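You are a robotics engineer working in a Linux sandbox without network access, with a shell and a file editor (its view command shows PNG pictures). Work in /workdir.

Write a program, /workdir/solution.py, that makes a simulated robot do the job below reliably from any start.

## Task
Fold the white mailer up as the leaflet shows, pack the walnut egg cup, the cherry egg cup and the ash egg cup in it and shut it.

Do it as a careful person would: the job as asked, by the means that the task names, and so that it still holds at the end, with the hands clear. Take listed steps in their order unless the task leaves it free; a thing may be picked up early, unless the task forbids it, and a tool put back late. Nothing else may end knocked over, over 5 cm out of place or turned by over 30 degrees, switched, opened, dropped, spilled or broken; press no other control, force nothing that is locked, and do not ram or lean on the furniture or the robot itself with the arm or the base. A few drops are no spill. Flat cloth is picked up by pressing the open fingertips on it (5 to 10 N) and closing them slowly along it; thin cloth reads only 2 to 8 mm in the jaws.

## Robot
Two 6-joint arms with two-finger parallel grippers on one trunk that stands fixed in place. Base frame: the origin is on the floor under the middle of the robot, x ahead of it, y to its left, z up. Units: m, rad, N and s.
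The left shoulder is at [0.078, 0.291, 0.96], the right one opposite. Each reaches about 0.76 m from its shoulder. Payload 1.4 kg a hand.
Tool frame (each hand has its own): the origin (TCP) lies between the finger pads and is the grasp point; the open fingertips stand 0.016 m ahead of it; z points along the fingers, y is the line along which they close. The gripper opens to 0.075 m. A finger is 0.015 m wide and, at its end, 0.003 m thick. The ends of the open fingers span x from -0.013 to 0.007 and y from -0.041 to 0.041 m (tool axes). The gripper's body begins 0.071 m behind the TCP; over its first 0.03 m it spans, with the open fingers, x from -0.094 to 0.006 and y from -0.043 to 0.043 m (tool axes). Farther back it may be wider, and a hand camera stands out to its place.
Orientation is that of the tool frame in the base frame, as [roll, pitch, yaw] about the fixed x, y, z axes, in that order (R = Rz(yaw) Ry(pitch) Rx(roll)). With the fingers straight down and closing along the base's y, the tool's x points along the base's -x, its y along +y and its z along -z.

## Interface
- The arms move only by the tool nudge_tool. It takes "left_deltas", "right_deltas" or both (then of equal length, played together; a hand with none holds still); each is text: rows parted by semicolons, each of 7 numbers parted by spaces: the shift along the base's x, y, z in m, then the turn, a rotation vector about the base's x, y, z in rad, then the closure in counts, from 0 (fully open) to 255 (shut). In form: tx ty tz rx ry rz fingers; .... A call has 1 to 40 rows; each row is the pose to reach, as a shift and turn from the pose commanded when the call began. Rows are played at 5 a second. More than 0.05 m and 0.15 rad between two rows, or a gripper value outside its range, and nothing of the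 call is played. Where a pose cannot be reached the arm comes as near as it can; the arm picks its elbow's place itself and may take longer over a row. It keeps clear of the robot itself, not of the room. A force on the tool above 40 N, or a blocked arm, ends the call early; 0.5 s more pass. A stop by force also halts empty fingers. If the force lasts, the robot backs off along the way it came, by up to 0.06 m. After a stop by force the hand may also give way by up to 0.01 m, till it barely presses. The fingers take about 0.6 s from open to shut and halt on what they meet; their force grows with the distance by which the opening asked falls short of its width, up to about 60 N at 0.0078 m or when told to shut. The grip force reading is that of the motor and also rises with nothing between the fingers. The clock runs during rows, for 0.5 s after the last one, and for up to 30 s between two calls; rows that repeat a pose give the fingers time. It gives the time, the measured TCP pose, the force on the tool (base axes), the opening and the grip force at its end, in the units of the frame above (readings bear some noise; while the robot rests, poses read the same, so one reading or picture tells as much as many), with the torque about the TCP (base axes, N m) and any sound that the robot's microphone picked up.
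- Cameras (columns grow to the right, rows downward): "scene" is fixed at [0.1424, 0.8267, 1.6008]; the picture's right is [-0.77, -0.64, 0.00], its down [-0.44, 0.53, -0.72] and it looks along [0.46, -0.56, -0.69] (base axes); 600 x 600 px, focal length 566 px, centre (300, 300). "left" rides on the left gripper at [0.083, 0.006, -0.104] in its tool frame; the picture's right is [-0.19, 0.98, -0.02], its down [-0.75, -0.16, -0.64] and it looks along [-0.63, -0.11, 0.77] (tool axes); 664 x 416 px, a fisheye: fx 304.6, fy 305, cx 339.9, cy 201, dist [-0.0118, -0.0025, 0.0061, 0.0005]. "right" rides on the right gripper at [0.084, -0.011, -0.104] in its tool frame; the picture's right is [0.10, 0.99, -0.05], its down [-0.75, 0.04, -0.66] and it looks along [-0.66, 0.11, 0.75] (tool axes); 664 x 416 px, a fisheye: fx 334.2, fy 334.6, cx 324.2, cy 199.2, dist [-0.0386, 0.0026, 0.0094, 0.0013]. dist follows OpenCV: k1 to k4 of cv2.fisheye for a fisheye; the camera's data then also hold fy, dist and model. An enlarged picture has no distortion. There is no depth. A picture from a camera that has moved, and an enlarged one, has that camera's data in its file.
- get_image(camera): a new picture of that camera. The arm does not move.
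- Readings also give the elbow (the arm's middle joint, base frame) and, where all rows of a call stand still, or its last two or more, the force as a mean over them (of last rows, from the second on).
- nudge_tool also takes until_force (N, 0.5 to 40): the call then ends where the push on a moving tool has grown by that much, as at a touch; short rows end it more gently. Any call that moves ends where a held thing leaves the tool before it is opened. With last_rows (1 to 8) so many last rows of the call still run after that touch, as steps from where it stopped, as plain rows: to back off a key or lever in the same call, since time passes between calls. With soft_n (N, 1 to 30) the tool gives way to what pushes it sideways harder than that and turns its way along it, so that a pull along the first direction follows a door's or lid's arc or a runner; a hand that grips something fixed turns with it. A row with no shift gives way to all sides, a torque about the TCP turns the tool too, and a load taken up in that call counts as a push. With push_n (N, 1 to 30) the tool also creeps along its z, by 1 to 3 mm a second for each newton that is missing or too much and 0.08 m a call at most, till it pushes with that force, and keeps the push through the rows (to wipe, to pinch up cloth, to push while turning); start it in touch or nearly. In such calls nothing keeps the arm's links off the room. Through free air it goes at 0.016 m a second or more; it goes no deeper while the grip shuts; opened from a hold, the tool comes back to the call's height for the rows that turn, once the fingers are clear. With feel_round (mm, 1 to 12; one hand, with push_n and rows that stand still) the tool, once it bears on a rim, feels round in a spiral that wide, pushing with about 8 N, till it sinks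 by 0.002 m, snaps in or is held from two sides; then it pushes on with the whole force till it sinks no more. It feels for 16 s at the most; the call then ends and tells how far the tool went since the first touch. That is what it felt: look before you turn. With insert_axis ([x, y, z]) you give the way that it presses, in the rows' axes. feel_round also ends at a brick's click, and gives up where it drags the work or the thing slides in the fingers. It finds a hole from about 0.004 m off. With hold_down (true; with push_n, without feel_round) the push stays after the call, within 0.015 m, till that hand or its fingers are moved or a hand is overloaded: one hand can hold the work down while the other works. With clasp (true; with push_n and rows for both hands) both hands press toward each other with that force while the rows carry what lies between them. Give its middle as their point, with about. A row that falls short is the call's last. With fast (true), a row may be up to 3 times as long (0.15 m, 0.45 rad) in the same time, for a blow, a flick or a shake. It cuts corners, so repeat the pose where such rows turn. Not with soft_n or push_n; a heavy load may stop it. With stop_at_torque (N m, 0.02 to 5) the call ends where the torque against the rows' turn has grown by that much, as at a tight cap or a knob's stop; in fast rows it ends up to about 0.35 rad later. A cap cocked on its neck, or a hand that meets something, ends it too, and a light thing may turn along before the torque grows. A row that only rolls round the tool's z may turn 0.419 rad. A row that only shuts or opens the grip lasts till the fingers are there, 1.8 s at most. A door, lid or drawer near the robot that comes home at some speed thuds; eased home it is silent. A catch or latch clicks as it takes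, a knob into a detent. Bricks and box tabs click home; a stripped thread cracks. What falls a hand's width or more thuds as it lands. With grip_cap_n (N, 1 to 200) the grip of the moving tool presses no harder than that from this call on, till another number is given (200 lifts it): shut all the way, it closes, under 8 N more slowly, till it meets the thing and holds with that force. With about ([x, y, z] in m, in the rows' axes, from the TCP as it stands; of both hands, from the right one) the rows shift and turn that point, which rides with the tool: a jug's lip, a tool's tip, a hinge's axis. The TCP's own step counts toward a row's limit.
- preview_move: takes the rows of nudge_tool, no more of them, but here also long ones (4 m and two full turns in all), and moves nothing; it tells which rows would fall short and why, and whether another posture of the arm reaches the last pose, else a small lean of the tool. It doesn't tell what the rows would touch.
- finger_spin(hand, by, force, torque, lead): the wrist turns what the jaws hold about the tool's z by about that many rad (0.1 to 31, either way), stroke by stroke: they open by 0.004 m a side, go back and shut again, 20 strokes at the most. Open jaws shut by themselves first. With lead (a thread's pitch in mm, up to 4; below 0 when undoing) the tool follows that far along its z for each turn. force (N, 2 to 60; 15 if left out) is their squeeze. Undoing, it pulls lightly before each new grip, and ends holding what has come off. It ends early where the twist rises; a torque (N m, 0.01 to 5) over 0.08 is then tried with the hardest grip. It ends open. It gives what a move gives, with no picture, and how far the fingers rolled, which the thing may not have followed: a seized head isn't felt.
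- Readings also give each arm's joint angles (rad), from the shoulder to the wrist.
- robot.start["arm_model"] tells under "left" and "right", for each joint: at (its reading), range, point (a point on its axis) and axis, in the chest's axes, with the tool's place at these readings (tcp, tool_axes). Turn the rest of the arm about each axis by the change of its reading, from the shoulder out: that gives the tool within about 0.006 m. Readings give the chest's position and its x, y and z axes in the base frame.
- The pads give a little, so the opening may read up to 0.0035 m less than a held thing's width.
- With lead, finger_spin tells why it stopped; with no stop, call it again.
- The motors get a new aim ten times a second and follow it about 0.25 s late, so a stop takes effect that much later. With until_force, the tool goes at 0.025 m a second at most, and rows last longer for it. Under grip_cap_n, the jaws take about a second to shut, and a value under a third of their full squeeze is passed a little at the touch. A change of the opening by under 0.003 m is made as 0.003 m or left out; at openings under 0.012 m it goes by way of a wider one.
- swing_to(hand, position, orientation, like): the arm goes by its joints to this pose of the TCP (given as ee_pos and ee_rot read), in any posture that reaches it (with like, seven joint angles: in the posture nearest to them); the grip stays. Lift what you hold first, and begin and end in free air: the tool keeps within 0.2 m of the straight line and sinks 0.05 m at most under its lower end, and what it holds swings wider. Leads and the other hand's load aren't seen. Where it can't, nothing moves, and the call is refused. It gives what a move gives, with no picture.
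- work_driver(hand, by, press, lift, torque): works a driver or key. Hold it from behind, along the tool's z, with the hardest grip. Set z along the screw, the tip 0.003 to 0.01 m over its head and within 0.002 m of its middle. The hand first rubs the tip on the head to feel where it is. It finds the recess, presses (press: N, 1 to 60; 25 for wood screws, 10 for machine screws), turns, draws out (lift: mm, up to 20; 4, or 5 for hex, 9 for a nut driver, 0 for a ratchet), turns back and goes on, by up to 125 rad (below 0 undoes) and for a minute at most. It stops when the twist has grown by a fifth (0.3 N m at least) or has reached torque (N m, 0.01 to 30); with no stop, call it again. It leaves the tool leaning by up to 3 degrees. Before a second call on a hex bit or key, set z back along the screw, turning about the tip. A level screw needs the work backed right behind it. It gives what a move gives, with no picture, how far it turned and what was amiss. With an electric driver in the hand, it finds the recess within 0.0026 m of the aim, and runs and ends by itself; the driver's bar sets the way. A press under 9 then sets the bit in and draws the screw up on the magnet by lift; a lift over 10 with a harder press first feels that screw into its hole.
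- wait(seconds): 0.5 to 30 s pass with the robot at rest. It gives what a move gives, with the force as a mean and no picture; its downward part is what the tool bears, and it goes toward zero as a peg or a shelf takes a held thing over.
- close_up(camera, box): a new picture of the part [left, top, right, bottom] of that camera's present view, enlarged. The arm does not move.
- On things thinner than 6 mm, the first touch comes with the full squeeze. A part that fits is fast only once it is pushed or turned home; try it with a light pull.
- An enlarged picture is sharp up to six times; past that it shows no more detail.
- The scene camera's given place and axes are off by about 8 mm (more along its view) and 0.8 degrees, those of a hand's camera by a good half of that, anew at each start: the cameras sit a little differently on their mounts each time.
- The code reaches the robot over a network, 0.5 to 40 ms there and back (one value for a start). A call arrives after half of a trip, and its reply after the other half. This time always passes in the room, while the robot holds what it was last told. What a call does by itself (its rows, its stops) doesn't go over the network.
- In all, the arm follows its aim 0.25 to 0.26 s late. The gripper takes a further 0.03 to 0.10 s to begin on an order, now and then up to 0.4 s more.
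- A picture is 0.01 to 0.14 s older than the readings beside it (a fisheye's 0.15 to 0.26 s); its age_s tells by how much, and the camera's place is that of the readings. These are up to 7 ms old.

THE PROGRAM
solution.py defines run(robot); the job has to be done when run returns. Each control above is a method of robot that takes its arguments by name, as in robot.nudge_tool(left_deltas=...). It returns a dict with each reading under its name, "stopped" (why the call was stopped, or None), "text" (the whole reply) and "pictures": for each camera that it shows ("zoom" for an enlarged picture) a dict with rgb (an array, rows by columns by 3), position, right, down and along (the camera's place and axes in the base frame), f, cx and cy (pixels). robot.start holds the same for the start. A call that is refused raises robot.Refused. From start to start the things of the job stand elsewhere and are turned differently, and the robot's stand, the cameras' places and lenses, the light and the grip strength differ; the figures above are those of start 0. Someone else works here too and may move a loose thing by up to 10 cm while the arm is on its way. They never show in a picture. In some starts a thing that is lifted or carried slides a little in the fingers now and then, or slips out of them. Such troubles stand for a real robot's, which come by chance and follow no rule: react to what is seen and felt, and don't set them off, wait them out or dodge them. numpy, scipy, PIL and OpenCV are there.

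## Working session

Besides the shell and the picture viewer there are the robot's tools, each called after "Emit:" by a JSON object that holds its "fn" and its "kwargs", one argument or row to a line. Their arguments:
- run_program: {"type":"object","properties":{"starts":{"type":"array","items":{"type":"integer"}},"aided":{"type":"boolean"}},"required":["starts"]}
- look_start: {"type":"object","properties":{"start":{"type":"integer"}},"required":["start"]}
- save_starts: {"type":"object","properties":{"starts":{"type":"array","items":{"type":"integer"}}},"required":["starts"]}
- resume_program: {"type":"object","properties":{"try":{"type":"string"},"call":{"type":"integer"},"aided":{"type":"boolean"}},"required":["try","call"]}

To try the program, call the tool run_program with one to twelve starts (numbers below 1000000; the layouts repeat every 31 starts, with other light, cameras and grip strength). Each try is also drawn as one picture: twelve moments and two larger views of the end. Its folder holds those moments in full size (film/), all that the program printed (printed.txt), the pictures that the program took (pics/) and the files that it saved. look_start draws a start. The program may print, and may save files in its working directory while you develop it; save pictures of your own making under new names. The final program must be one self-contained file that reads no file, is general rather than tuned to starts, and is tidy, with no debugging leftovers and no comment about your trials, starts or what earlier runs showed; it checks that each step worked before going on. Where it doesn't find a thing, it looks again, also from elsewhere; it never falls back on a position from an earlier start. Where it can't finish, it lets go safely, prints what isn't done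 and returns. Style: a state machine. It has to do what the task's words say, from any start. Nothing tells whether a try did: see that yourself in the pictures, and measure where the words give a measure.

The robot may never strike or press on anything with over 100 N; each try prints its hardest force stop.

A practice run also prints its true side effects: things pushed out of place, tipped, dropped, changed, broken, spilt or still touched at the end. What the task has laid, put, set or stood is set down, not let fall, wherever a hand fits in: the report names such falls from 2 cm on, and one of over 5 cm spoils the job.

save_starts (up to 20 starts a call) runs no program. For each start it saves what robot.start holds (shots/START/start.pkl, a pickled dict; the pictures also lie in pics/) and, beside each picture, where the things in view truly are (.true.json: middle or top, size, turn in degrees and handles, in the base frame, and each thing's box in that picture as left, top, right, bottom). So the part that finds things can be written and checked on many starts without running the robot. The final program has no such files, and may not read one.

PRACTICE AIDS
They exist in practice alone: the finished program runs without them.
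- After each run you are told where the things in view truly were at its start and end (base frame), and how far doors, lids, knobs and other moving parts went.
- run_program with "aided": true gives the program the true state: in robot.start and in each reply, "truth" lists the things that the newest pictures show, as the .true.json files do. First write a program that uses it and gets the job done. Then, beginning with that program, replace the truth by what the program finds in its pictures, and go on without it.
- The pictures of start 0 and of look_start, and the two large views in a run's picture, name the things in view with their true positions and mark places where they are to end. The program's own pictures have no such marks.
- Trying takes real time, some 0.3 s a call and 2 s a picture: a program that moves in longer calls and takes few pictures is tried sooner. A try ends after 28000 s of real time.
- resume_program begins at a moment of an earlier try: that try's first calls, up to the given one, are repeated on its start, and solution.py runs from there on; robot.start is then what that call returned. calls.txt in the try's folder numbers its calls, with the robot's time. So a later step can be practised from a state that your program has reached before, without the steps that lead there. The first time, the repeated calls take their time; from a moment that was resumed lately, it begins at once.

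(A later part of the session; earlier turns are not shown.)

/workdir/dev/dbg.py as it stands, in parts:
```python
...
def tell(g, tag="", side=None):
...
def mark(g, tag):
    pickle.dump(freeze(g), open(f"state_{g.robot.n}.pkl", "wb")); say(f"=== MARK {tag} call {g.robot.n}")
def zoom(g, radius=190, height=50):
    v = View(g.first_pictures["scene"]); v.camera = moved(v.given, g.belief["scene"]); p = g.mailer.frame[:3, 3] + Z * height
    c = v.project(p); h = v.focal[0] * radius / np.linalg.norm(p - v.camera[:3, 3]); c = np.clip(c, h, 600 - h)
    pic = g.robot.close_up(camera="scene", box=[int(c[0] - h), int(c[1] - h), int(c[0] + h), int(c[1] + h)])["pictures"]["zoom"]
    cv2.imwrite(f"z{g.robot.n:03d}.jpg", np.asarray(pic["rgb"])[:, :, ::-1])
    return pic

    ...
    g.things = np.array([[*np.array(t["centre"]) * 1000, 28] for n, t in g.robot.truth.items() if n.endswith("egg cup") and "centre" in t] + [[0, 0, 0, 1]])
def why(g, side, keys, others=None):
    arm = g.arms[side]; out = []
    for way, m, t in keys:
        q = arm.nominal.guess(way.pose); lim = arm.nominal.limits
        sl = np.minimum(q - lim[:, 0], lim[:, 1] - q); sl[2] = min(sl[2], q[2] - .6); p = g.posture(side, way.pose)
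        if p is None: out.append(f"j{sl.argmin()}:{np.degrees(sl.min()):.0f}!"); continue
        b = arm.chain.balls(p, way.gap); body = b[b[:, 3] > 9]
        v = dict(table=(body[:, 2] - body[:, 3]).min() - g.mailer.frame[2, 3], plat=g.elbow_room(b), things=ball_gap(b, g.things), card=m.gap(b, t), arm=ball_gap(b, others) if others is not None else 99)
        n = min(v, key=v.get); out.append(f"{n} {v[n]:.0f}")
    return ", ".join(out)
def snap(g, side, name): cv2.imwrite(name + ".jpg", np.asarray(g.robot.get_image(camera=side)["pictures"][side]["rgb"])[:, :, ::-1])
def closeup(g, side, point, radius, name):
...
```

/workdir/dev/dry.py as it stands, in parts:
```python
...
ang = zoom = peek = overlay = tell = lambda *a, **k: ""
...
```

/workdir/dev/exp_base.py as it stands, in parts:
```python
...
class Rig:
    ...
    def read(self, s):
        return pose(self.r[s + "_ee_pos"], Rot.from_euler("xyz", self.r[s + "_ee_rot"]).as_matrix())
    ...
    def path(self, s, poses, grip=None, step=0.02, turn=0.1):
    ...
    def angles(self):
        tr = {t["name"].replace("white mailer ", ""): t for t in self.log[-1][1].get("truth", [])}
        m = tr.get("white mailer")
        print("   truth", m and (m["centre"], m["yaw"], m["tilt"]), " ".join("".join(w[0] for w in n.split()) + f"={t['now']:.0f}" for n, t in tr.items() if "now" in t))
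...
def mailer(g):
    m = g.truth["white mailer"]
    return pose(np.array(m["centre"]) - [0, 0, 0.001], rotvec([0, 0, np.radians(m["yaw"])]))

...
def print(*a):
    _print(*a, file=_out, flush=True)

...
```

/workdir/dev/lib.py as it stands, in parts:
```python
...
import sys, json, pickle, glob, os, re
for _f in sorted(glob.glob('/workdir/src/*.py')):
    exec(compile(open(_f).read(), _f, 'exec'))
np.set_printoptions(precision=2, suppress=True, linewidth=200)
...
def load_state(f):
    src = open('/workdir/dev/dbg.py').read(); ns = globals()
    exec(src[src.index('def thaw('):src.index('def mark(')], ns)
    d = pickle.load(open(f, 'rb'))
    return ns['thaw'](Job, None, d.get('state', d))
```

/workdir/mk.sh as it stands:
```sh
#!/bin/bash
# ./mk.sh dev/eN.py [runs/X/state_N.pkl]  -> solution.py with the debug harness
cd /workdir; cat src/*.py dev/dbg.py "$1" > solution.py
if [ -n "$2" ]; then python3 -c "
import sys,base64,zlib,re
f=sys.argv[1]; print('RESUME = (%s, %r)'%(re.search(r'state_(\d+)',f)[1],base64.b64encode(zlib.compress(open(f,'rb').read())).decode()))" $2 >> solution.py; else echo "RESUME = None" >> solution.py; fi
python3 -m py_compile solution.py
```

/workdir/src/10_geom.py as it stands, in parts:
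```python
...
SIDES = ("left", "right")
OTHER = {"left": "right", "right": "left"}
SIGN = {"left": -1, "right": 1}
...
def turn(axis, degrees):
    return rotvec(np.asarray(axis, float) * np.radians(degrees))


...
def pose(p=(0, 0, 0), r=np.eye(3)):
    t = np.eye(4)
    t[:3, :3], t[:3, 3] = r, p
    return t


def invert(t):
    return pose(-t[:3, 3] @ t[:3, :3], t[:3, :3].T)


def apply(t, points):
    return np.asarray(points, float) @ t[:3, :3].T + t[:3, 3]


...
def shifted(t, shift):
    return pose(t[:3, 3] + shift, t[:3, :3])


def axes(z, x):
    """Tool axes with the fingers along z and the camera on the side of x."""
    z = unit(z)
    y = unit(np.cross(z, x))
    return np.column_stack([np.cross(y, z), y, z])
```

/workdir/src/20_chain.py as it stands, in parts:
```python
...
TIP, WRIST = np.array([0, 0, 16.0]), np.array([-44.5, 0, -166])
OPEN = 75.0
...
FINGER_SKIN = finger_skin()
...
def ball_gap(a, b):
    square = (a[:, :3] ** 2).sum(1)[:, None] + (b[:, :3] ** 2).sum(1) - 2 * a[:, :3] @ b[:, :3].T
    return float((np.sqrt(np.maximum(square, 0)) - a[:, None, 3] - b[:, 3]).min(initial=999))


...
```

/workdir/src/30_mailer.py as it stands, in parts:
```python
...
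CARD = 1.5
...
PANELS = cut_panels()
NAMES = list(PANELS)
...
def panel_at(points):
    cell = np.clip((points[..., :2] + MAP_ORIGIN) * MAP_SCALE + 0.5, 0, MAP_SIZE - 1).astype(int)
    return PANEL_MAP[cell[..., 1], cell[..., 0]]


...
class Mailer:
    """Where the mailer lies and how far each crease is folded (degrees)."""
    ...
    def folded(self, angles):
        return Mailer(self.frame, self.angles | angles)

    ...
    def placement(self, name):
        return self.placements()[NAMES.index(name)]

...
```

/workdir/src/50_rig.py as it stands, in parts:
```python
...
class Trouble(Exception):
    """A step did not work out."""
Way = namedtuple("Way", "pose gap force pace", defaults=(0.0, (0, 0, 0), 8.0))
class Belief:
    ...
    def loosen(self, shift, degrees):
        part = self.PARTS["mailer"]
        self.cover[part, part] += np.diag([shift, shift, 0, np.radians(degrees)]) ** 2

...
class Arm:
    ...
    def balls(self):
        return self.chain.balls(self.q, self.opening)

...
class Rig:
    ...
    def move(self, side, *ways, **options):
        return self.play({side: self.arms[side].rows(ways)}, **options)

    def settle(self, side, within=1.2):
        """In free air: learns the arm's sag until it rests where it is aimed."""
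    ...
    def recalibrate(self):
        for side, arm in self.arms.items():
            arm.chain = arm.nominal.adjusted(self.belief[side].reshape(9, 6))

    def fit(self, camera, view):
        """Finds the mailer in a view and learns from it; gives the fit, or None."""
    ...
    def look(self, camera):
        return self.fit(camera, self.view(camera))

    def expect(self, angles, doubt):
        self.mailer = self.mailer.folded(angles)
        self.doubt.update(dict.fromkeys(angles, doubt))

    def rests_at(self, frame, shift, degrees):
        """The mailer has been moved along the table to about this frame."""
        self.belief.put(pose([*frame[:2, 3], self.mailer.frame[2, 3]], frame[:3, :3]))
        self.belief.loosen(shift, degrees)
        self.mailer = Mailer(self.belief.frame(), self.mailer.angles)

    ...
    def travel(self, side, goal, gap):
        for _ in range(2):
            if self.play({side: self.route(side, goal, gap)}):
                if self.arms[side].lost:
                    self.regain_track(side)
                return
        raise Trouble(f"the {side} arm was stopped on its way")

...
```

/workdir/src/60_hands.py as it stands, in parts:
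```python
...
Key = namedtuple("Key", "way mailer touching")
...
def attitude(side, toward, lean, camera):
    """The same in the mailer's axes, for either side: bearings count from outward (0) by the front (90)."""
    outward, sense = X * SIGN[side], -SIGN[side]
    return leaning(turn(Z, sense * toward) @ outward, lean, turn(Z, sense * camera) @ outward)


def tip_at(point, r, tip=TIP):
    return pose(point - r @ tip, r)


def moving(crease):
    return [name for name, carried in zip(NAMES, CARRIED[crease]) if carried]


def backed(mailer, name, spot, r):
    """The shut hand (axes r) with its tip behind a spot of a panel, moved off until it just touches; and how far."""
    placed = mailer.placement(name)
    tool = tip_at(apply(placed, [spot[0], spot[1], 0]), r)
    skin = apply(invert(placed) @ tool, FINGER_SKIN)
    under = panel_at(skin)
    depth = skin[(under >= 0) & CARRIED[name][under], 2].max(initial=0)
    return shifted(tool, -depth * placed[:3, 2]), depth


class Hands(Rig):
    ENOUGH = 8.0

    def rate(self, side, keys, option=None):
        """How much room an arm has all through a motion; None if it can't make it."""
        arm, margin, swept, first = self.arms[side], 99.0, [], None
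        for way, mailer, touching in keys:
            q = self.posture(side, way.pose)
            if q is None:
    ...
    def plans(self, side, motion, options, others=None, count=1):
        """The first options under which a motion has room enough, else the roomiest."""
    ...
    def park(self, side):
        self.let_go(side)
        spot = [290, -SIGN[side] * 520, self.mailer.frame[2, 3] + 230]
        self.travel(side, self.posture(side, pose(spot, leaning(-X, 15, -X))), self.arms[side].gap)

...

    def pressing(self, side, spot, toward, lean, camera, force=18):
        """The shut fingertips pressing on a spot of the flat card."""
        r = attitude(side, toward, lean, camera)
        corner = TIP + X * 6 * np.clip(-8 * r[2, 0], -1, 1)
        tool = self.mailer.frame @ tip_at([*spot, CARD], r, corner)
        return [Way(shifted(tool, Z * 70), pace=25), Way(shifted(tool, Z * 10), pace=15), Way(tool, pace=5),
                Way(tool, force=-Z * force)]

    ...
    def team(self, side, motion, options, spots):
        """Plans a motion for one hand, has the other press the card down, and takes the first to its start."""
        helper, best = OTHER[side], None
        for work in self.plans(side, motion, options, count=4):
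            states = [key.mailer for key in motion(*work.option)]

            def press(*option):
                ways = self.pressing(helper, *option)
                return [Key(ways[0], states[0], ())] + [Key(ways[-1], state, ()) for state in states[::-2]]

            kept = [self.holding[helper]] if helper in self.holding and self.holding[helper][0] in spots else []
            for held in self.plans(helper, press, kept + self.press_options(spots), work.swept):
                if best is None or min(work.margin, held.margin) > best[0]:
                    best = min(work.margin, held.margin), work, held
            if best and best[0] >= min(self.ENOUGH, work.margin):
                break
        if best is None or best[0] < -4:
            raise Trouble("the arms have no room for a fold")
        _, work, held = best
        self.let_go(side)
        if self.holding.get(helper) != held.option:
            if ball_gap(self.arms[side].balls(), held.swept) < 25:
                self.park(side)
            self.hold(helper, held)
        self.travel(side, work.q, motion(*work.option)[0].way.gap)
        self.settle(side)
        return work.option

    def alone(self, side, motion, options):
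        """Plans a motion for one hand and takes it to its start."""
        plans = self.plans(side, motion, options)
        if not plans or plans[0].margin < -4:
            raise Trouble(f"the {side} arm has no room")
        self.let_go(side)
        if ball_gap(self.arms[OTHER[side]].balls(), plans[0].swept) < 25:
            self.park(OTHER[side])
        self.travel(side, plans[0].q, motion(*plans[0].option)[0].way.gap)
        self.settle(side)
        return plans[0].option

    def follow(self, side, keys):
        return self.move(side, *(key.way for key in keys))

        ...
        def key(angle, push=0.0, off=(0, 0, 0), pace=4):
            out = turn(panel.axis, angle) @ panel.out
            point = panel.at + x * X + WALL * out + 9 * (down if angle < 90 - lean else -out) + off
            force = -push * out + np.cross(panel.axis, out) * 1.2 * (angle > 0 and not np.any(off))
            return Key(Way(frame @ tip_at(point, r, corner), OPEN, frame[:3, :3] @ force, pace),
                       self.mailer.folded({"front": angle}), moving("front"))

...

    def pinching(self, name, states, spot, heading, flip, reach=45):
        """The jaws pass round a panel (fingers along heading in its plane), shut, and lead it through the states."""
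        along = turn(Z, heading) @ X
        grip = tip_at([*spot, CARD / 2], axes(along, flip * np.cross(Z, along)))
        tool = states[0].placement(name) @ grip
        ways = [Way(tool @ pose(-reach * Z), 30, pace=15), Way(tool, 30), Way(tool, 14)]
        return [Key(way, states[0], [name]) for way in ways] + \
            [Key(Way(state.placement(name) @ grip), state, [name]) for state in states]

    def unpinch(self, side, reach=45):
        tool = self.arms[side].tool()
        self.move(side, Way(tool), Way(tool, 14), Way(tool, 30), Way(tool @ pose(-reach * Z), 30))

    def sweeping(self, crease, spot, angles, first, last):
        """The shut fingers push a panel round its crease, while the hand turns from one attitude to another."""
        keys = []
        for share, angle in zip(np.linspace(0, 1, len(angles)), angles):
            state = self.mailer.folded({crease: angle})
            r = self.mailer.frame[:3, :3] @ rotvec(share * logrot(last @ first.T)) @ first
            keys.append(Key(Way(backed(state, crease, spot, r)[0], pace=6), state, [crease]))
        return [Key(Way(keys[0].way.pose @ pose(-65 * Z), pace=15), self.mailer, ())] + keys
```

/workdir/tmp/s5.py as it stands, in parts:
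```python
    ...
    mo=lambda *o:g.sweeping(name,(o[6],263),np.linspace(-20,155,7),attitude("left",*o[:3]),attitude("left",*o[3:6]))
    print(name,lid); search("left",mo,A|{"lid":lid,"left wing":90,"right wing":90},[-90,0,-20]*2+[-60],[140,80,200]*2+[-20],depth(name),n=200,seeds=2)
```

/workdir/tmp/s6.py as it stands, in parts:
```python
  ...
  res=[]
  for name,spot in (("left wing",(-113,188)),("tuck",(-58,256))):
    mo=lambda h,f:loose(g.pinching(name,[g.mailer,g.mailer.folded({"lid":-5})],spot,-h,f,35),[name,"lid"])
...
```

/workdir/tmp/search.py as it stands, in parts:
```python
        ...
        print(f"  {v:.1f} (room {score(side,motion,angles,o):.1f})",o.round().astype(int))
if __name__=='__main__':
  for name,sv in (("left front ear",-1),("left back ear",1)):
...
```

View /workdir/runs/044_start13/film.png

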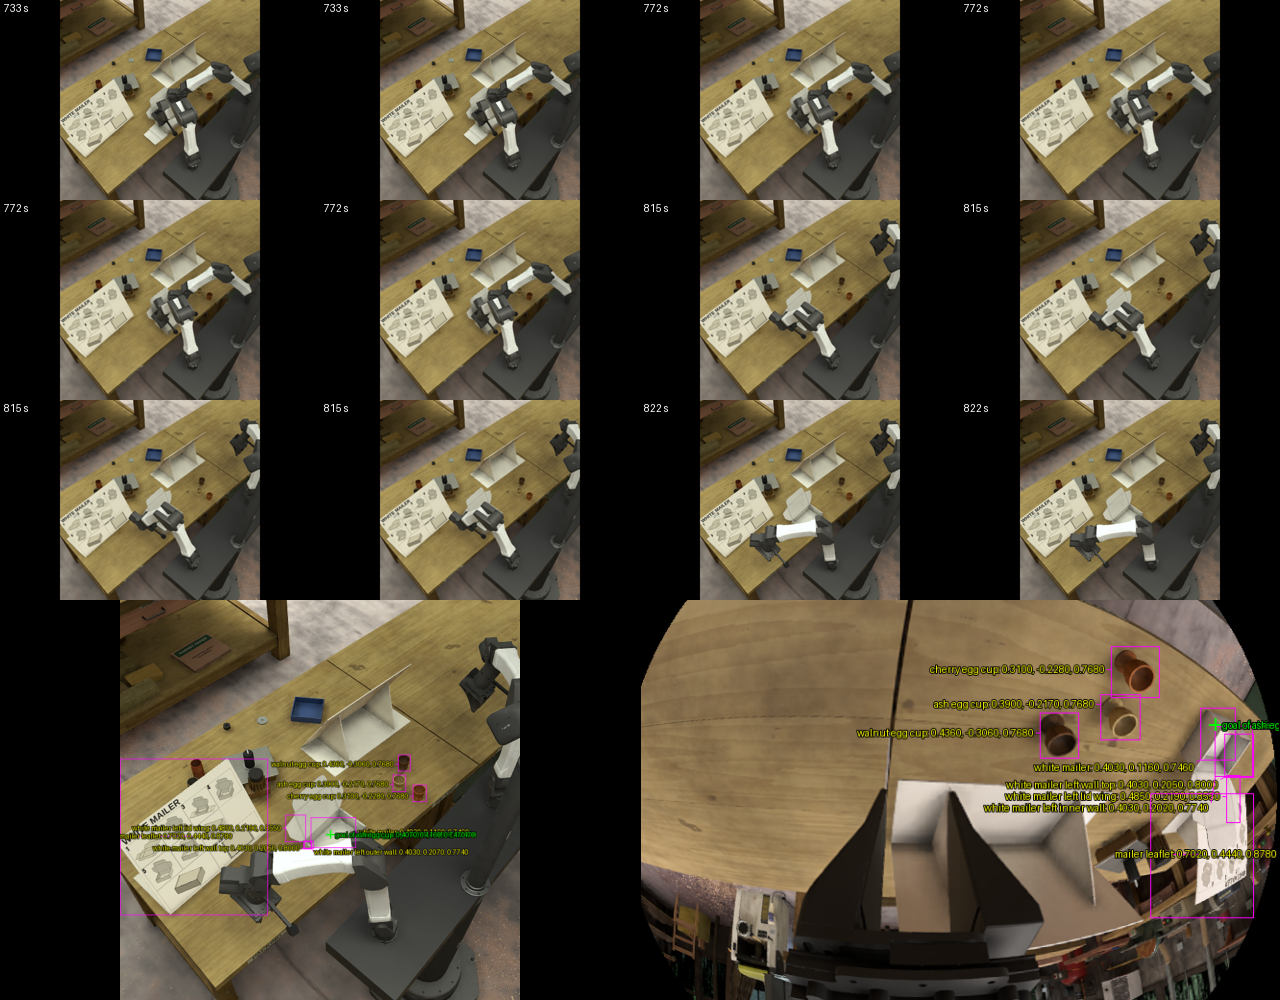

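```bash
cd /workdir && ls shots/13 shots/13/pics; ls start0/pics; ls *.png *.jpg 2>/dev/null; ls runs | head -50; cat shots/13/pics/*scene*.true.json | head -80
```

```text
shots/13:
pics
start.pkl

shots/13/pics:
000_left.json
000_left.png
000_left.true.json
000_right.json
000_right.png
000_right.true.json
000_scene.json
000_scene.png
000_scene.true.json
000_left.json
000_left.png
000_right.json
000_right.png
000_scene.json
000_scene.png
002_start0
003_start0
004_start0
005_start7
006_start7
007_start7
008_start7
009_start7
010_start7
011_start9
012_start9
013_start0
014_start0
014_start7
015_start13
016_start13
017_start13
018_start13
019_start13
020_start13
021_start13
022_start13
023_start13
024_start13
025_start13
026_start13
027_start13
028_start13
029_start13
030_start13
031_start13
032_start13
033_start13
034_start13
035_start13
036_start13
037_start13
038_start13
039_start13
040_start13
041_start13
042_start13
043_start13
044_start13
{"time_s": 0.0, "things": [{"name": "white mailer", "centre": [0.41, 0.018, 0.746], "size": [0.181, 0.117, 0.002], "yaw": -72.0, "tilt": 0, "foot_top_z": [0.745, 0.747], "box": [310, 299, 380, 376]}, {"name": "walnut egg cup", "centre": [0.436, -0.306, 0.768], "size": [0.044, 0.042, 0.045], "yaw": -77.0, "tilt": 0, "foot_top_z": [0.745, 0.791], "box": [417, 232, 435, 256]}, {"name": "white mailer inside", "top": [0.414, 0.019, 0.747], "size": [0.142, 0.091], "yaw": -72.0}, {"name": "cherry egg cup", "centre": [0.31, -0.228, 0.768], "size": [0.044, 0.042, 0.045], "yaw": -109.0, "tilt": 0, "foot_top_z": [0.745, 0.791], "box": [440, 277, 459, 302]}, {"name": "ash egg cup", "centre": [0.39, -0.217, 0.768], "size": [0.044, 0.042, 0.045], "yaw": -77.0, "tilt": 0, "foot_top_z": [0.745, 0.791], "box": [420, 262, 428, 275]}, {"name": "white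 mailer front wall", "centre": [0.329, -0.008, 0.746], "moves": "turns", "axis": [-0.31, 0.95, 0.0], "pivot": [0.354, 0.0, 0.746], "now": 0.0, "shut_open": [90.0, 0.0], "box": [358, 331, 388, 383]}, {"name": "white mailer left front ear", "centre": [0.295, 0.101, 0.746], "handles": [[0.292, 0.122, 0.746]], "moves": "turns", "axis": [0.95, 0.31, 0.0], "pivot": [0.301, 0.076, 0.746], "now": -0.0, "shut_open": [90.0, 0.0], "box": [350, 375, 379, 400]}, {"name": "white mailer left outer wall", "centre": [0.374, 0.13, 0.746], "moves": "turns", "axis": [0.95, 0.31, 0.0], "pivot": [0.382, 0.104, 0.746], "now": 0.0, "shut_open": [90.0, 0.0], "box": [299, 357, 357, 395]}, {"name": "white mailer left wall top", "centre": [0.365, 0.158, 0.746], "moves": "turns", "axis": [0.95, 0.31, 0.0], "pivot": [0.366, 0.156, 0.746], "now": 0.0, "shut_open": [90.0, 0.0], "box": [300, 376, 347, 396]}, {"name": "white mailer right front ear", "centre": [0.365, -0.116, 0.746], "handles": [[0.375, -0.135, 0.746]], "moves": "turns", "axis": [-0.95, -0.31, 0.0], "pivot": [0.355, -0.092, 0.746], "now": -0.0, "shut_open": [90.0, 0.0], "box": [400, 307, 410, 315]}, {"name": "white mailer left inner wall", "centre": [0.356, 0.186, 0.746], "handles": [[0.35, 0.204, 0.746]], "moves": "turns", "axis": [0.95, 0.31, 0.0], "pivot": [0.364, 0.16, 0.746], "now": 0.0, "shut_open": [90.0, 0.0], "box": [291, 378, 346, 415]}, {"name": "white mailer right inner wall", "centre": [0.464, -0.15, 0.746], "handles": [[0.47, -0.168, 0.746]], "moves": "turns", "axis": [-0.95, -0.31, 0.0], "pivot": [0.456, -0.124, 0.746], "now": 0.0, "shut_open": [90.0, 0.0], "box": [351, 266, 376, 290]}, {"name": "white mailer right wall top", "centre": [0.455, -0.122, 0.746], "moves": "turns", "axis": [-0.95, -0.31, 0.0], "pivot": [0.454, -0.12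, 0.746], "now": 0.0, "shut_open": [90.0, 0.0], "box": [350, 281, 377, 292]}, {"name": "white mailer right outer wall", "centre": [0.446, -0.094, 0.746], "moves": "turns", "axis": [-0.95, -0.31, 0.0], "pivot": [0.438, -0.068, 0.746], "now": 0.0, "shut_open": [90.0, 0.0], "box": [340, 282, 375, 308]}, {"name": "white mailer back wall", "centre": [0.491, 0.044, 0.746], "moves": "turns", "axis": [0.31, -0.95, 0.0], "pivot": [0.466, 0.036, 0.746], "now": -0.0, "shut_open": [90.0, 0.0], "box": [288, 292, 340, 357]}, {"name": "white mailer left back ear", "centre": [0.455, 0.152, 0.746], "handles": [[0.445, 0.171, 0.746]], "moves": "turns", "axis": [0.95, 0.31, 0.0], "pivot": [0.465, 0.129, 0.746], "now": 0.0, "shut_open": [90.0, 0.0], "box": [284, 349, 309, 375]}]}
```

```bash
cd /workdir
python3 - <<'EOF'
import re
p='src/60_hands.py'; s=open(p).read()
a=s.index('def backed('); b=s.index('class Hands(')
s=s[:a]+'''def backed(mailer, name, spot, r, finger=0):
    """The shut hand (axes r), or one finger of it, with its tip behind a spot of a panel and just touching it."""
    placed = mailer.placement(name)
    tool = tip_at(apply(placed, [spot[0], spot[1], 0]), r)
    skin = np.where(FINGER_SKIN * Y * finger < 0, 0, FINGER_SKIN)
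    skin = apply(invert(placed) @ tool, skin)
    under = panel_at(skin)
    return shifted(tool, -skin[under == NAMES.index(name), 2].max(initial=0) * placed[:3, 2])


def caged(mailer, name, spot, r, slack=0.0):
    """The jaws round a folded crease: one fingertip on a spot of the flap, the other finger behind its parent."""
    parent = PANELS[name].parent
    across = r[:, 1] @ mailer.placement(parent)[:3, 2]
    tool = backed(mailer, name, spot, r, np.sign(across))
    face = apply(invert(mailer.placement(parent)) @ tool, FINGER_SKIN * [1, 0, 1])
    over = (panel_at(face) == NAMES.index(parent)) | (FINGER_SKIN[:, 2] == TIP[2])
    gap = min(face[over, 2].max() / abs(across) + slack, OPEN)
    return Key(Way(tool @ pose(-np.sign(across) * gap / 2 * Y), gap, pace=5), mailer, moving(parent))


'''+s[b:]
a=s.index('    def pressing('); b=s.index('    def alone(')
s=s[:a]+'''    def pressing(self, side, spot, toward, lean, camera):
        """The shut fingertips press on a spot of the flat card."""
        r = attitude(side, toward, lean, camera)
        corner = TIP + X * 6 * np.clip(-8 * r[2, 0], -1, 1)
        tool = self.mailer.frame @ tip_at([*spot, CARD], r, corner)
        ways = [Way(shifted(tool, Z * 70), pace=25), Way(shifted(tool, Z * 10), pace=15), Way(tool, pace=5),
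                Way(tool, force=-18 * Z)]
        return [Key(way, self.mailer, ()) for way in ways]

    def clamping(self, side, name, angles, spot, heading, flip, down):
        """The jaws pinch an upright panel, set some creases by it and bear down; given as for the right hand."""
        s = SIGN[side]
        keys = self.pinching(name, [self.mailer, self.mailer.folded(angles)], np.multiply(spot, (s, 1)),
                             90 + s * (heading - 90), s * flip)
        return keys + [keys[-1]._replace(way=keys[-1].way._replace(force=-down * Z))]

    def hold(self, side, brace, plan):
        self.let_go(side)
        self.travel(side, plan.q, brace(side, *plan.option)[0].way.gap)
        self.settle(side)
        self.locate(side)
        keys = brace(side, *plan.option)
        self.holding[side] = plan.option, keys[0].way.gap
        self.follow(side, keys)
        self.expect({name: a for name, a in keys[-1].mailer.angles.items() if a != self.mailer.angles[name]}, 3)

    def let_go(self, side):
        if side in self.holding:
            gap = self.holding.pop(side)[1]
            tool = self.arms[side].tool()
            self.move(side, Way(tool), Way(tool, gap / 2), Way(tool, gap), Way(tool @ pose(-15 * Z), gap),
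                      Way(tool @ pose(-55 * Z), gap, pace=15))

    def team(self, side, motion, options, brace, holds):
        """Plans a motion for one hand, has the other hold the mailer, and takes the first to its start."""
        helper, best = OTHER[side], None
        kept = self.holding.get(helper, [None])[0]
        for work in self.plans(side, motion, options, count=4):
            states = [key.mailer for key in motion(*work.option)]

            def holding(*option):
                keys = brace(helper, *option)
                return keys + [keys[-1]._replace(mailer=state) for state in states[::-2]]

            for held in self.plans(helper, holding, sorted(holds, key=lambda option: option != kept), work.swept):
                if best is None or min(work.margin, held.margin) > best[0]:
                    best = min(work.margin, held.margin), work, held
            if best and best[0] >= min(self.ENOUGH, work.margin):
                break
        if best is None or best[0] < -4:
            raise Trouble("the arms have no room for a fold")
        _, work, held = best
        self.let_go(side)
        if kept != held.option:
            if ball_gap(self.arms[side].balls(), held.swept) < 25:
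                self.park(side)
            self.hold(helper, brace, held)
        self.travel(side, work.q, motion(*work.option)[0].way.gap)
        self.settle(side)
        self.locate(side)
        return work.option

'''+s[b:]
s=s.replace('''        self.settle(side)
        return plans[0].option''','''        self.settle(side)
        self.locate(side)
        return plans[0].option''')
s=s.replace('''        grip = tip_at([*spot, CARD / 2], axes(along, flip * np.cross(Z, along)))''','''        middle = 2 * CARD if name.endswith("outer") else CARD / 2
        grip = tip_at([*spot, middle], axes(along, flip * np.cross(Z, along)))
        touching = moving(name) + [PANELS[name].parent] + [other for other in NAMES if other.endswith("ear")]''')
s=s.replace('''        return [Key(way, states[0], [name]) for way in ways] + \\
            [Key(Way(state.placement(name) @ grip), state, [name]) for state in states]''','''        return [Key(way, states[0], touching) for way in ways] + \\
            [Key(Way(state.placement(name) @ grip), state, touching) for state in states]''')
s=s.replace("backed(state, crease, spot, r)[0]","backed(state, crease, spot, r)")
open(p,'w').write(s)
p='src/50_rig.py'; s=open(p).read()
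s=s.replace('''    def expect(self, angles, doubt):''','''    def locate(self, camera):
        """Looks where the mailer is now; it may have slid since the last look."""
        view = self.view(camera)
        for shift, degrees in ((3, 1.5), (12, 6)):
            self.belief.loosen(shift, degrees)
            if self.fit(camera, view):
                return True
        return False

    def expect(self, angles, doubt):''')
open(p,'w').write(s)
EOF
cat > tmp/s7.py <<'EOF'
import sys; sys.path.insert(0,'dev')
from lib import *
src=open('dev/dbg.py').read(); exec(src[src.index('def why('):src.index('def snap(')])
g=load_state('runs/044_start13/state_314.pkl'); g.things=np.zeros((0,4)); g.belief.mean[:108]=0; g.recalibrate()
A={"front":88,"back":90,"lid":-20,**{s+" "+e:90 for s in SIDES for e in ("front ear","back ear","outer","top","inner")}}
def sc(side,keys):
    p=g.rate(side,keys); return -99 if p is None else round(p.margin)
if __name__=='__main__':
 for x in (330,400,460):
  for y in (-60,0,60,120):
    g.mailer=m=Mailer(pose([x,y,740],turn(Z,-90)),A)
    out=[]
    for l0 in (-20,-8,0):
      r=[(sc("left",g.pinching("left wing",[m.folded({"lid":l0})]+[m.folded({"lid":8,"left wing":a}) for a in (0,30,60,90,120)],(-106,188),h,f,40)),h,f) for h in range(-75,1,15) for f in (-1,1)]
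      out.append([(h,f) for v,h,f in r if v>3])
    c=[]
    for h in range(-60,1,15):
      for lean in (10,0,-10):
       for f in (-1,1):
        al=turn(Z,h)@X; m8=m.folded({"lid":8}); R=m8.placement("lid")[:3,:3]@turn(Y,-lean)@axes(al,f*np.cross(Z,al))
        if sc("left",[caged(m8.folded({"left wing":a}),"left wing",(-117,185),R,k) for a,k in ((45,15),(90,10),(125,4),(155,0))])>3: c.append((h,lean,f))
    t=[(h,f) for h in range(-90,-14,15) for f in (-1,1) if sc("left",g.pinching("tuck",[m.folded({"lid":l,"tuck":a,"left wing":92,"right wing":92}) for l,a in ((0,0),(0,30),(-20,70),(-35,100),(-42,120))],(-25,252),h,f,40))>3]
    print(x,y,out,'cage',c,'tuck',t)
EOF
python3 tmp/s7.py | tr -d ' '
```

```text
330-60[[(-45,-1),(-30,-1)],[(-45,-1),(-30,-1)],[(-45,-1),(-30,-1)]]cage[(-60,10,1),(-45,10,1),(-30,10,-1),(-30,10,1),(-30,0,-1),(-30,-10,-1),(-15,10,-1),(-15,0,-1),(-15,-10,-1)]tuck[(-60,-1),(-45,-1)]
3300[[(-45,-1),(-30,-1)],[(-45,-1),(-30,-1)],[(-45,-1),(-30,-1)]]cage[(-60,10,1),(-60,0,1),(-45,10,1),(-45,0,1),(-30,10,-1),(-30,10,1),(-30,0,-1),(-30,0,1),(-30,-10,-1),(-15,10,-1),(-15,10,1),(-15,0,-1),(-15,-10,-1)]tuck[(-75,-1),(-60,-1)]
33060[[],[(-45,-1),(-30,-1)],[(-45,-1),(-30,-1)]]cage[(-60,10,1),(-60,0,1),(-60,-10,1),(-45,10,1),(-45,0,1),(-45,-10,1),(-30,10,-1),(-30,10,1),(-30,0,-1),(-30,0,1),(-30,-10,-1),(-30,-10,1),(-15,10,1),(-15,0,-1),(-15,0,1),(-15,-10,-1)]tuck[(-75,-1)]
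330120[[],[(-45,-1)],[(-45,-1)]]cage[(-60,10,1),(-60,0,1),(-60,-10,1),(-45,10,1),(-45,0,1),(-45,-10,1),(-30,10,1),(-30,0,1),(-30,-10,-1),(-30,-10,1),(-15,0,1),(-15,-10,1)]tuck[(-90,-1)]
400-60[[(-30,-1),(-15,-1)],[(-45,-1),(-30,-1),(-15,-1)],[(-45,-1),(-30,-1),(-15,-1)]]cage[(-60,10,1),(-45,10,1),(-30,10,-1),(-30,10,1),(-30,0,-1),(-30,-10,-1),(-15,10,-1),(-15,10,1),(-15,0,-1),(-15,-10,-1),(0,0,-1)]tuck[(-60,-1),(-45,-1)]
4000[[],[(-45,-1),(-30,-1)],[(-45,-1),(-30,-1)]]cage[(-60,10,1),(-60,0,1),(-45,10,1),(-45,0,1),(-30,10,-1),(-30,10,1),(-30,0,-1),(-30,0,1),(-30,-10,-1),(-15,10,-1),(-15,10,1),(-15,0,-1),(-15,-10,-1)]tuck[(-60,-1),(-45,-1)]
40060[[],[(-45,-1),(-30,-1)],[(-45,-1),(-30,-1)]]cage[(-60,10,1),(-60,0,1),(-60,-10,1),(-45,10,1),(-45,0,1),(-45,-10,1),(-30,10,-1),(-30,10,1),(-30,0,-1),(-30,0,1),(-30,-10,-1),(-30,-10,1),(-15,10,1),(-15,0,-1),(-15,0,1),(-15,-10,-1)]tuck[(-60,-1),(-45,-1)]
400120[[],[],[(-45,-1)]]cage[(-60,10,1),(-60,0,1),(-60,-10,1),(-45,10,1),(-45,0,1),(-45,-10,1),(-30,10,1),(-30,0,-1),(-30,0,1),(-30,-10,-1),(-30,-10,1),(-15,0,1),(-15,-10,-1),(-15,-10,1)]tuck[(-75,-1),(-60,-1),(-45,-1)]
460-60[[(-15,-1)],[(-30,-1),(-15,-1)],[(-45,-1),(-30,-1),(-15,-1)]]cage[(-60,10,1),(-45,10,1),(-30,10,-1),(-30,10,1),(-30,0,-1),(-30,-10,-1),(-15,10,-1),(-15,10,1),(-15,0,-1),(-15,-10,-1),(0,0,-1),(0,-10,-1)]tuck[]
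4600[[],[(-30,-1),(-15,-1)],[(-45,-1),(-30,-1),(-15,-1)]]cage[(-60,10,1),(-60,0,1),(-45,10,1),(-45,0,1),(-30,10,-1),(-30,10,1),(-30,0,-1),(-30,0,1),(-30,-10,-1),(-15,10,-1),(-15,10,1),(-15,0,-1),(-15,-10,-1)]tuck[(-45,-1)]
46060[[],[],[(-45,-1),(-30,-1)]]cage[(-60,10,1),(-60,0,1),(-60,-10,1),(-45,10,1),(-45,0,1),(-45,-10,1),(-30,10,-1),(-30,10,1),(-30,0,-1),(-30,0,1),(-30,-10,-1),(-30,-10,1),(-15,0,-1),(-15,0,1),(-15,-10,-1)]tuck[(-45,-1)]
460120[[],[],[(-45,-1)]]cage[(-60,10,1),(-60,0,1),(-60,-10,1),(-45,10,1),(-45,0,1),(-45,-10,1),(-30,0,-1),(-30,0,1),(-30,-10,-1),(-30,-10,1),(-15,-10,-1),(-15,-10,1)]tuck[(-45,-1)]
```

```bash
cd /workdir && python3 - <<'EOF'
p='src/60_hands.py'; s=open(p).read()
a=s.index('    def pinching('); b=s.index('    def unpinch(')
s=s[:a]+'''    def pinching(self, side, name, states, spot, heading, flip):
        """The jaws pass round a panel, shut and lead it through the states; the grip is given as for the right side."""
        s = SIGN[side]
        along = turn(Z, 90 + s * (heading - 90)) @ X
        middle = 2 * CARD if name.endswith("outer") else CARD / 2
        grip = tip_at([s * spot[0], spot[1], middle], axes(along, s * flip * np.cross(Z, along)))
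        tools = [state.placement(name) @ grip for state in states]
        tools[0] = tip_at(apply(tools[0], TIP), tools[1][:3, :3])
        ways = [Way(tools[0] @ pose(-45 * Z), 36, pace=15), Way(tools[0], 36), Way(tools[0], 14)] + [Way(t) for t in tools]
        touching = moving(name) + [PANELS[name].parent] + [other for other in NAMES if other.endswith("ear")]
        return [Key(way, state, touching) for way, state in zip(ways, states[:1] * 3 + states)]

'''+s[b:]
s=s.replace('''        s = SIGN[side]
        keys = self.pinching(name, [self.mailer, self.mailer.folded(angles)], np.multiply(spot, (s, 1)),
                             90 + s * (heading - 90), s * flip)
''','''        keys = self.pinching(side, name, [self.mailer, self.mailer.folded(angles)], spot, heading, flip)
''').replace(' and bear down; given as for the right hand.',' and bear down.')
open(p,'w').write(s)
EOF
cat > src/75_flaps.py <<'EOF'
    def tray_holds(self, side):
        return [(side + " outer", {}, (112, along), heading, flip, 7)
                for heading in (160, 145, 175) for along in (-15, -30, 5) for flip in (1, -1)]

    def twist_flap(self, side, name, path, spot, headings):
        """Pinches a flap of the lid and leads it along a path of lid and flap angles."""
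        def twisting(heading):
            states = [self.mailer.folded({"lid": lid, name: max(flap, self.mailer.angles[name])}) for lid, flap in path]
            return self.pinching(side, name, [self.mailer] + states, spot, heading, 1)

        option = self.team(side, twisting, [(h,) for h in headings], self.clamping, self.tray_holds(OTHER[side]))
        keys = twisting(*option)
        self.follow(side, keys[:-1])
        tell(self, "twisted " + ang(self, name, "lid"), side)
        self.robot.wait(seconds=5)
        self.follow(side, keys[-1:])
        self.unpinch(side)
        self.expect({"lid": path[-1][0], name: path[-1][1]}, 10)
        tell(self, "rest " + ang(self, name, "lid"), side)

    def squeeze_wing(self, side, goal):
        name, s = side + " wing", SIGN[side]

        def squeezing(heading, lean, flip):
            along, now = turn(Z, 90 + s * (heading - 90)) @ X, self.mailer.angles[name]
            upright = self.mailer.folded({"lid": 8})
            r = upright.placement("lid")[:3, :3] @ turn(Y, s * lean) @ axes(along, s * flip * np.cross(Z, along))
            steps = [(self.mailer, now - 20, 15), (self.mailer, now, 15), (upright, max(now, 90), 10), (upright, 125, 5),
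                     (upright, goal, 0), (upright, 120, 8), (upright, 90, 20)]
            keys = [caged(state.folded({name: angle}), name, (s * 117, 185), r, slack) for state, angle, slack in steps]
            return [withdrawn(keys[0], 30)] + keys + [withdrawn(keys[-1], 50)]

        options = [(heading, lean, flip) for lean in (10, 0, -10) for heading in (210, 225) for flip in (1, -1)]
        keys = squeezing(*self.team(side, squeezing, options, self.clamping, self.tray_holds(OTHER[side])))
        for i, j in ((0, 4), (4, 5), (5, 6)):
            self.follow(side, keys[i:j]); tell(self, ang(self, name, "lid"), side)
        zoom(self)
        self.robot.wait(seconds=10)
        self.follow(side, keys[6:])
        self.expect({"lid": 0, name: 0.6 * goal}, 10)
        tell(self, "rest " + ang(self, name, "lid"), side)

EOF
python3 - <<'EOF'
p='/workdir/src/60_hands.py'; s=open(p).read()
s=s.replace('''def moving(crease):''','''def withdrawn(key, distance):
    return key._replace(way=Way(key.way.pose @ pose(-distance * Z), key.way.gap, pace=15))


def moving(crease):''')
open(p,'w').write(s)
EOF
cat > dev/x5.py <<'EOF'
CHEAT = True
def experiment(g):
    g.holding = {}
    g.rests_at(pose([403,116,746],turn(Z,-90)), 3, 1)
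    for side in SIDES:
        g.twist_flap(side, side + " wing", [(8, 0), (8, 30), (8, 60), (8, 90), (8, 120), (4, 65)], (106, 188), (225, 210))
        g.locate(side)
        g.squeeze_wing(side, 155); g.locate(side); mark(g, "wing")
    g.twist_flap(side, "tuck", [(0, 0), (0, 30), (-20, 70), (-35, 100), (-42, 120), (-10, 62)], (25, 252), (240, 225, 255, 270))
    g.park(side); zoom(g)
EOF
./mk.sh dev/x5.py runs/044_start13/state_314.pkl && python3 dev/dry.py
```

```text
     plan l [(11, (225,))] 0.0s
     plan r [(-20, ('right outer', {}, (112, -15), 145, 1, 7))] 0.2s
l last):
  File "/workdir/solution.py", line 1348, in run
    experiment(g)
    ~~~~~~~~~~^^^
  File "/workdir/solution.py", line 1402, in experiment
    g.twist_flap(side, side + " wing", [(8, 0), (8, 30), (8, 60), (8, 90), (8, 120), (4, 65)], (106, 188), (225, 210))
    ~~~~~~~~~~~~^^^^^^^^^^^^^^^^^^^^^^^^^^^^^^^^^^^^^^^^^^^^^^^^^^^^^^^^^^^^^^^^^^^^^^^^^^^^^^^^^^^^^^^^^^^^^^^^^^^^^^
  File "/workdir/solution.py", line 1220, in twist_flap
    option = self.team(side, twisting, [(h,) for h in headings], self.clamping, self.tray_holds(OTHER[side]))
  File "/workdir/solution.py", line 1072, in team
    raise Trouble("the arms have no room for a fold")
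Trouble: the arms have no room for a fold

=== MARK end call 314
```

```bash
cd /workdir && cat > tmp/s8.py <<'EOF'
import sys; sys.path.insert(0,'tmp')
from s7 import *
for x,y in ((330,0),(400,116),(400,0),(460,0)):
    g.mailer=m=Mailer(pose([x,y,740],turn(Z,-90)),A)
    for nm,K in (("wing",lambda h:g.pinching("left","left wing",[m]+[m.folded({"lid":8,"left wing":a}) for a in (0,30,60,90,115)],(106,188),h,1)),
       ("tuck",lambda h:g.pinching("left","tuck",[m]+[m.folded({"lid":l,"tuck":a}) for l,a in ((0,0),(0,30),(-20,70),(-35,100),(-42,120))],(25,252),h+15,1))):
      w=g.rate("left",K(225))
      if not w: print(x,y,nm,None); continue
      res=[]
      for h in (175,160,145,130,115):
        for al in (-30,0,30):
          for f in (1,-1):
            p=g.plans("right",lambda:g.clamping("right","right outer",{},(122,al),h,f,7),[()],w.swept)
            if p: res.append((round(p[0].margin),h,al,f))
      print(x,y,nm,sorted(res)[::-1][:3], why(g,"right",g.clamping("right","right outer",{},(122,-15),160,1,7)[::3],w.swept))
      res=[]
      for sp in ((40,-20),(55,-20),(40,0),(55,0),(40,20),(25,0)):
        for t in (0,20,40,-20):
          for l in (20,30,38,45):
           for c in (0,45,90,135,180):
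            p=g.plans("right",lambda:[k._replace(touching=NAMES) for k in g.pressing("right",sp,t,l,c)[::2]],[()],w.swept)
            if p: res.append((round(p[0].margin),sp,t,l,c))
      print('   press',sorted(res)[::-1][:3])
EOF
python3 tmp/s8.py
```

```text
Traceback (most recent call last):
  File "/workdir/tmp/s8.py", line 2, in <module>
    from s7 import *
  File "/workdir/tmp/s7.py", line 2, in <module>
    from lib import *
  File "/workdir/dev/lib.py", line 4, in <module>
    exec(compile(open(_f).read(), _f, 'exec'))
         ~~~~~~~^^^^^^^^^^^^^^^^^^^^^^^^^^^^^
  File "/workdir/src/75_flaps.py", line 1
    def tray_holds(self, side):
IndentationError: unexpected indent
```

```bash
cd /workdir && python3 - <<'EOF'
p='dev/lib.py'; s=open(p).read()
s=s.replace('''for _f in sorted(glob.glob('/workdir/src/*.py')):
    exec(compile(open(_f).read(), _f, 'exec'))''','''open('/tmp/all_src.py', 'w').write("".join(open(_f).read() for _f in sorted(glob.glob('/workdir/src/*.py'))))
exec(compile(open('/tmp/all_src.py').read(), '/tmp/all_src.py', 'exec'))''')
open(p,'w').write(s)
EOF
python3 tmp/s8.py
```

```text
330 0 wing [(-7, 175, 0, 1), (-7, 160, 30, 1), (-13, 175, -30, 1)] arm -33, arm -15
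   press [(4, (25, 0), 20, 38, 45), (2, (55, 0), 0, 30, 0), (2, (55, -20), 40, 20, 90)]
330 0 tuck [(-10, 175, -30, 1), (-13, 175, 0, 1), (-15, 160, 30, 1)] arm -14, arm -10
   press [(2, (55, -20), 40, 20, 90), (1, (55, -20), 20, 38, 90), (0, (55, 0), 20, 38, 45)]
400 116 wing [(2, 175, -30, 1), (-5, 130, 30, 1), (-5, 130, 0, 1)] arm -18, arm 9
   press [(4, (25, 0), 20, 38, 45), (3, (55, -20), 40, 20, 90), (2, (55, 0), 0, 30, 0)]
400 116 tuck None
400 0 wing [(-1, 130, 0, 1), (-6, 160, 30, 1), (-7, 175, -30, 1)] arm -21, arm -3
   press [(4, (25, 0), 20, 38, 45), (3, (55, -20), 40, 20, 90), (2, (55, 0), 0, 30, 0)]
400 0 tuck None
460 0 wing [(5, 130, 0, 1), (-1, 175, -30, 1), (-3, 130, -30, 1)] arm -12, arm 6
   press [(4, (25, 0), 20, 38, 45), (3, (55, -20), 40, 20, 90), (2, (55, 0), 0, 30, 0)]
460 0 tuck None
```

```bash
cd /workdir && cat > tmp/s8.py <<'EOF'
import sys; sys.path.insert(0,'tmp')
from s7 import *
for x,y in ((330,0),(330,120),(400,116),(400,0),(460,0),(400,-60)):
    g.mailer=m=Mailer(pose([x,y,740],turn(Z,-90)),A)
    for nm,K in (("wing",lambda h:g.pinching("left","left wing",[m]+[m.folded({"lid":8,"left wing":a}) for a in (0,30,60,90,115)],(106,188),h,1)),
       ("tuck",lambda h:g.pinching("left","tuck",[m.folded({"lid":0})]+[m.folded({"lid":l,"tuck":a}) for l,a in ((0,10),(0,30),(-20,70),(-35,100),(-42,115))],(25,252),h,1))):
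     for h0 in (225,240,255):
      w=g.rate("left",K(h0))
      if not w or w.margin<0: continue
      res=[]
      for h in (110,125,135,145):
        for al in (35,45,55):
          for f in (1,-1):
            p=g.plans("right",lambda:g.clamping("right","front",{},(al,-95),h,f,7),[()],w.swept)
            if p: res.append((round(p[0].margin),h,al,f))
      print(x,y,nm,h0,sorted(res)[::-1][:3])
EOF
python3 tmp/s8.py
```

```text
330 0 wing 225 [(9, 135, 45, -1), (7, 145, 35, -1), (4, 135, 35, -1)]
330 0 tuck 225 [(16, 135, 35, -1), (16, 125, 45, -1), (13, 125, 35, -1)]
330 0 tuck 240 [(9, 135, 45, -1), (7, 145, 35, -1), (3, 135, 55, -1)]
330 0 tuck 255 [(2, 145, 45, -1), (-3, 145, 55, -1), (-6, 145, 35, -1)]
330 120 wing 225 [(9, 135, 45, -1), (7, 145, 35, -1), (4, 135, 35, -1)]
330 120 tuck 225 [(16, 135, 35, -1), (16, 125, 45, -1), (13, 125, 35, -1)]
330 120 tuck 240 [(9, 135, 45, -1), (7, 145, 35, -1), (3, 135, 55, -1)]
330 120 tuck 255 [(2, 145, 45, -1), (-3, 145, 55, -1), (-6, 145, 35, -1)]
400 116 wing 225 [(9, 135, 45, -1), (7, 145, 35, -1), (4, 135, 35, -1)]
400 116 tuck 225 [(16, 135, 35, -1), (16, 125, 45, -1), (13, 125, 35, -1)]
400 116 tuck 240 [(9, 135, 45, -1), (7, 145, 35, -1), (3, 135, 55, -1)]
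400 116 tuck 255 [(2, 145, 45, -1), (-3, 145, 55, -1), (-6, 145, 35, -1)]
400 0 wing 225 [(9, 135, 45, -1), (7, 145, 35, -1), (4, 135, 35, -1)]
400 0 tuck 225 [(16, 135, 35, -1), (16, 125, 45, -1), (13, 125, 35, -1)]
400 0 tuck 240 [(9, 135, 45, -1), (7, 145, 35, -1), (3, 135, 55, -1)]
400 0 tuck 255 [(2, 145, 45, -1), (-3, 145, 55, -1), (-4, 125, 55, 1)]
460 0 wing 225 [(9, 135, 45, -1), (7, 145, 35, -1), (4, 135, 35, -1)]
460 0 tuck 225 [(16, 135, 35, -1), (16, 125, 45, -1), (13, 125, 35, -1)]
460 0 tuck 240 [(9, 135, 45, -1), (7, 145, 35, -1), (3, 135, 55, -1)]
400 -60 wing 225 [(9, 135, 45, -1), (7, 145, 35, -1), (4, 135, 35, -1)]
400 -60 tuck 225 [(16, 135, 35, -1), (16, 125, 45, -1), (13, 125, 35, -1)]
400 -60 tuck 240 [(9, 135, 45, -1), (7, 145, 35, -1), (3, 135, 55, -1)]
```

```bash
cd /workdir && python3 - <<'EOF'
p='src/75_flaps.py'; s=open(p).read()
a=s.index('    def tray_holds'); b=s.index('    def twist_flap')
s=s[:a]+'''    TRAY_HOLDS = [("front", {}, (x, -95), heading, -1, 7) for x, heading in ((45, 135), (35, 145), (45, 125))]

'''+s[b:]
s=s.replace("self.tray_holds(OTHER[side])","self.TRAY_HOLDS")
open(p,'w').write(s)
EOF
sed -i 's/(8, 120), (4, 65)/(8, 115), (4, 62)/; s/(-42, 120)/(-42, 115)/; s/(240, 225, 255, 270)/(225, 240, 255)/' dev/x5.py
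./mk.sh dev/x5.py runs/044_start13/state_314.pkl && python3 dev/dry.py
```

```text
     plan l [(13, (225,))] 0.0s
     plan r [(9, ('front', {}, (45, -95), 135, -1, 7))] 0.0s
     plan l [(26, (210, 10, -1)), (19, (225, 10, -1))] 0.1s
     plan r [(9, ('front', {}, (45, -95), 135, -1, 7))] 0.0s
=== MARK wing call 333
     plan r [(13, (225,)), (26, (210,))] 0.0s
     plan l [(8, ('front', {}, (45, -95), 135, -1, 7))] 0.0s
     plan r [(19, (225, 10, -1)), (9, (210, -10, 1))] 0.1s
     plan l [(8, ('front', {}, (45, -95), 135, -1, 7))] 0.0s
=== MARK wing call 352
     plan r [(11, (225,))] 0.0s
     plan l [(8, ('front', {}, (45, -95), 135, -1, 7))] 0.0s
=== MARK end call 359
```

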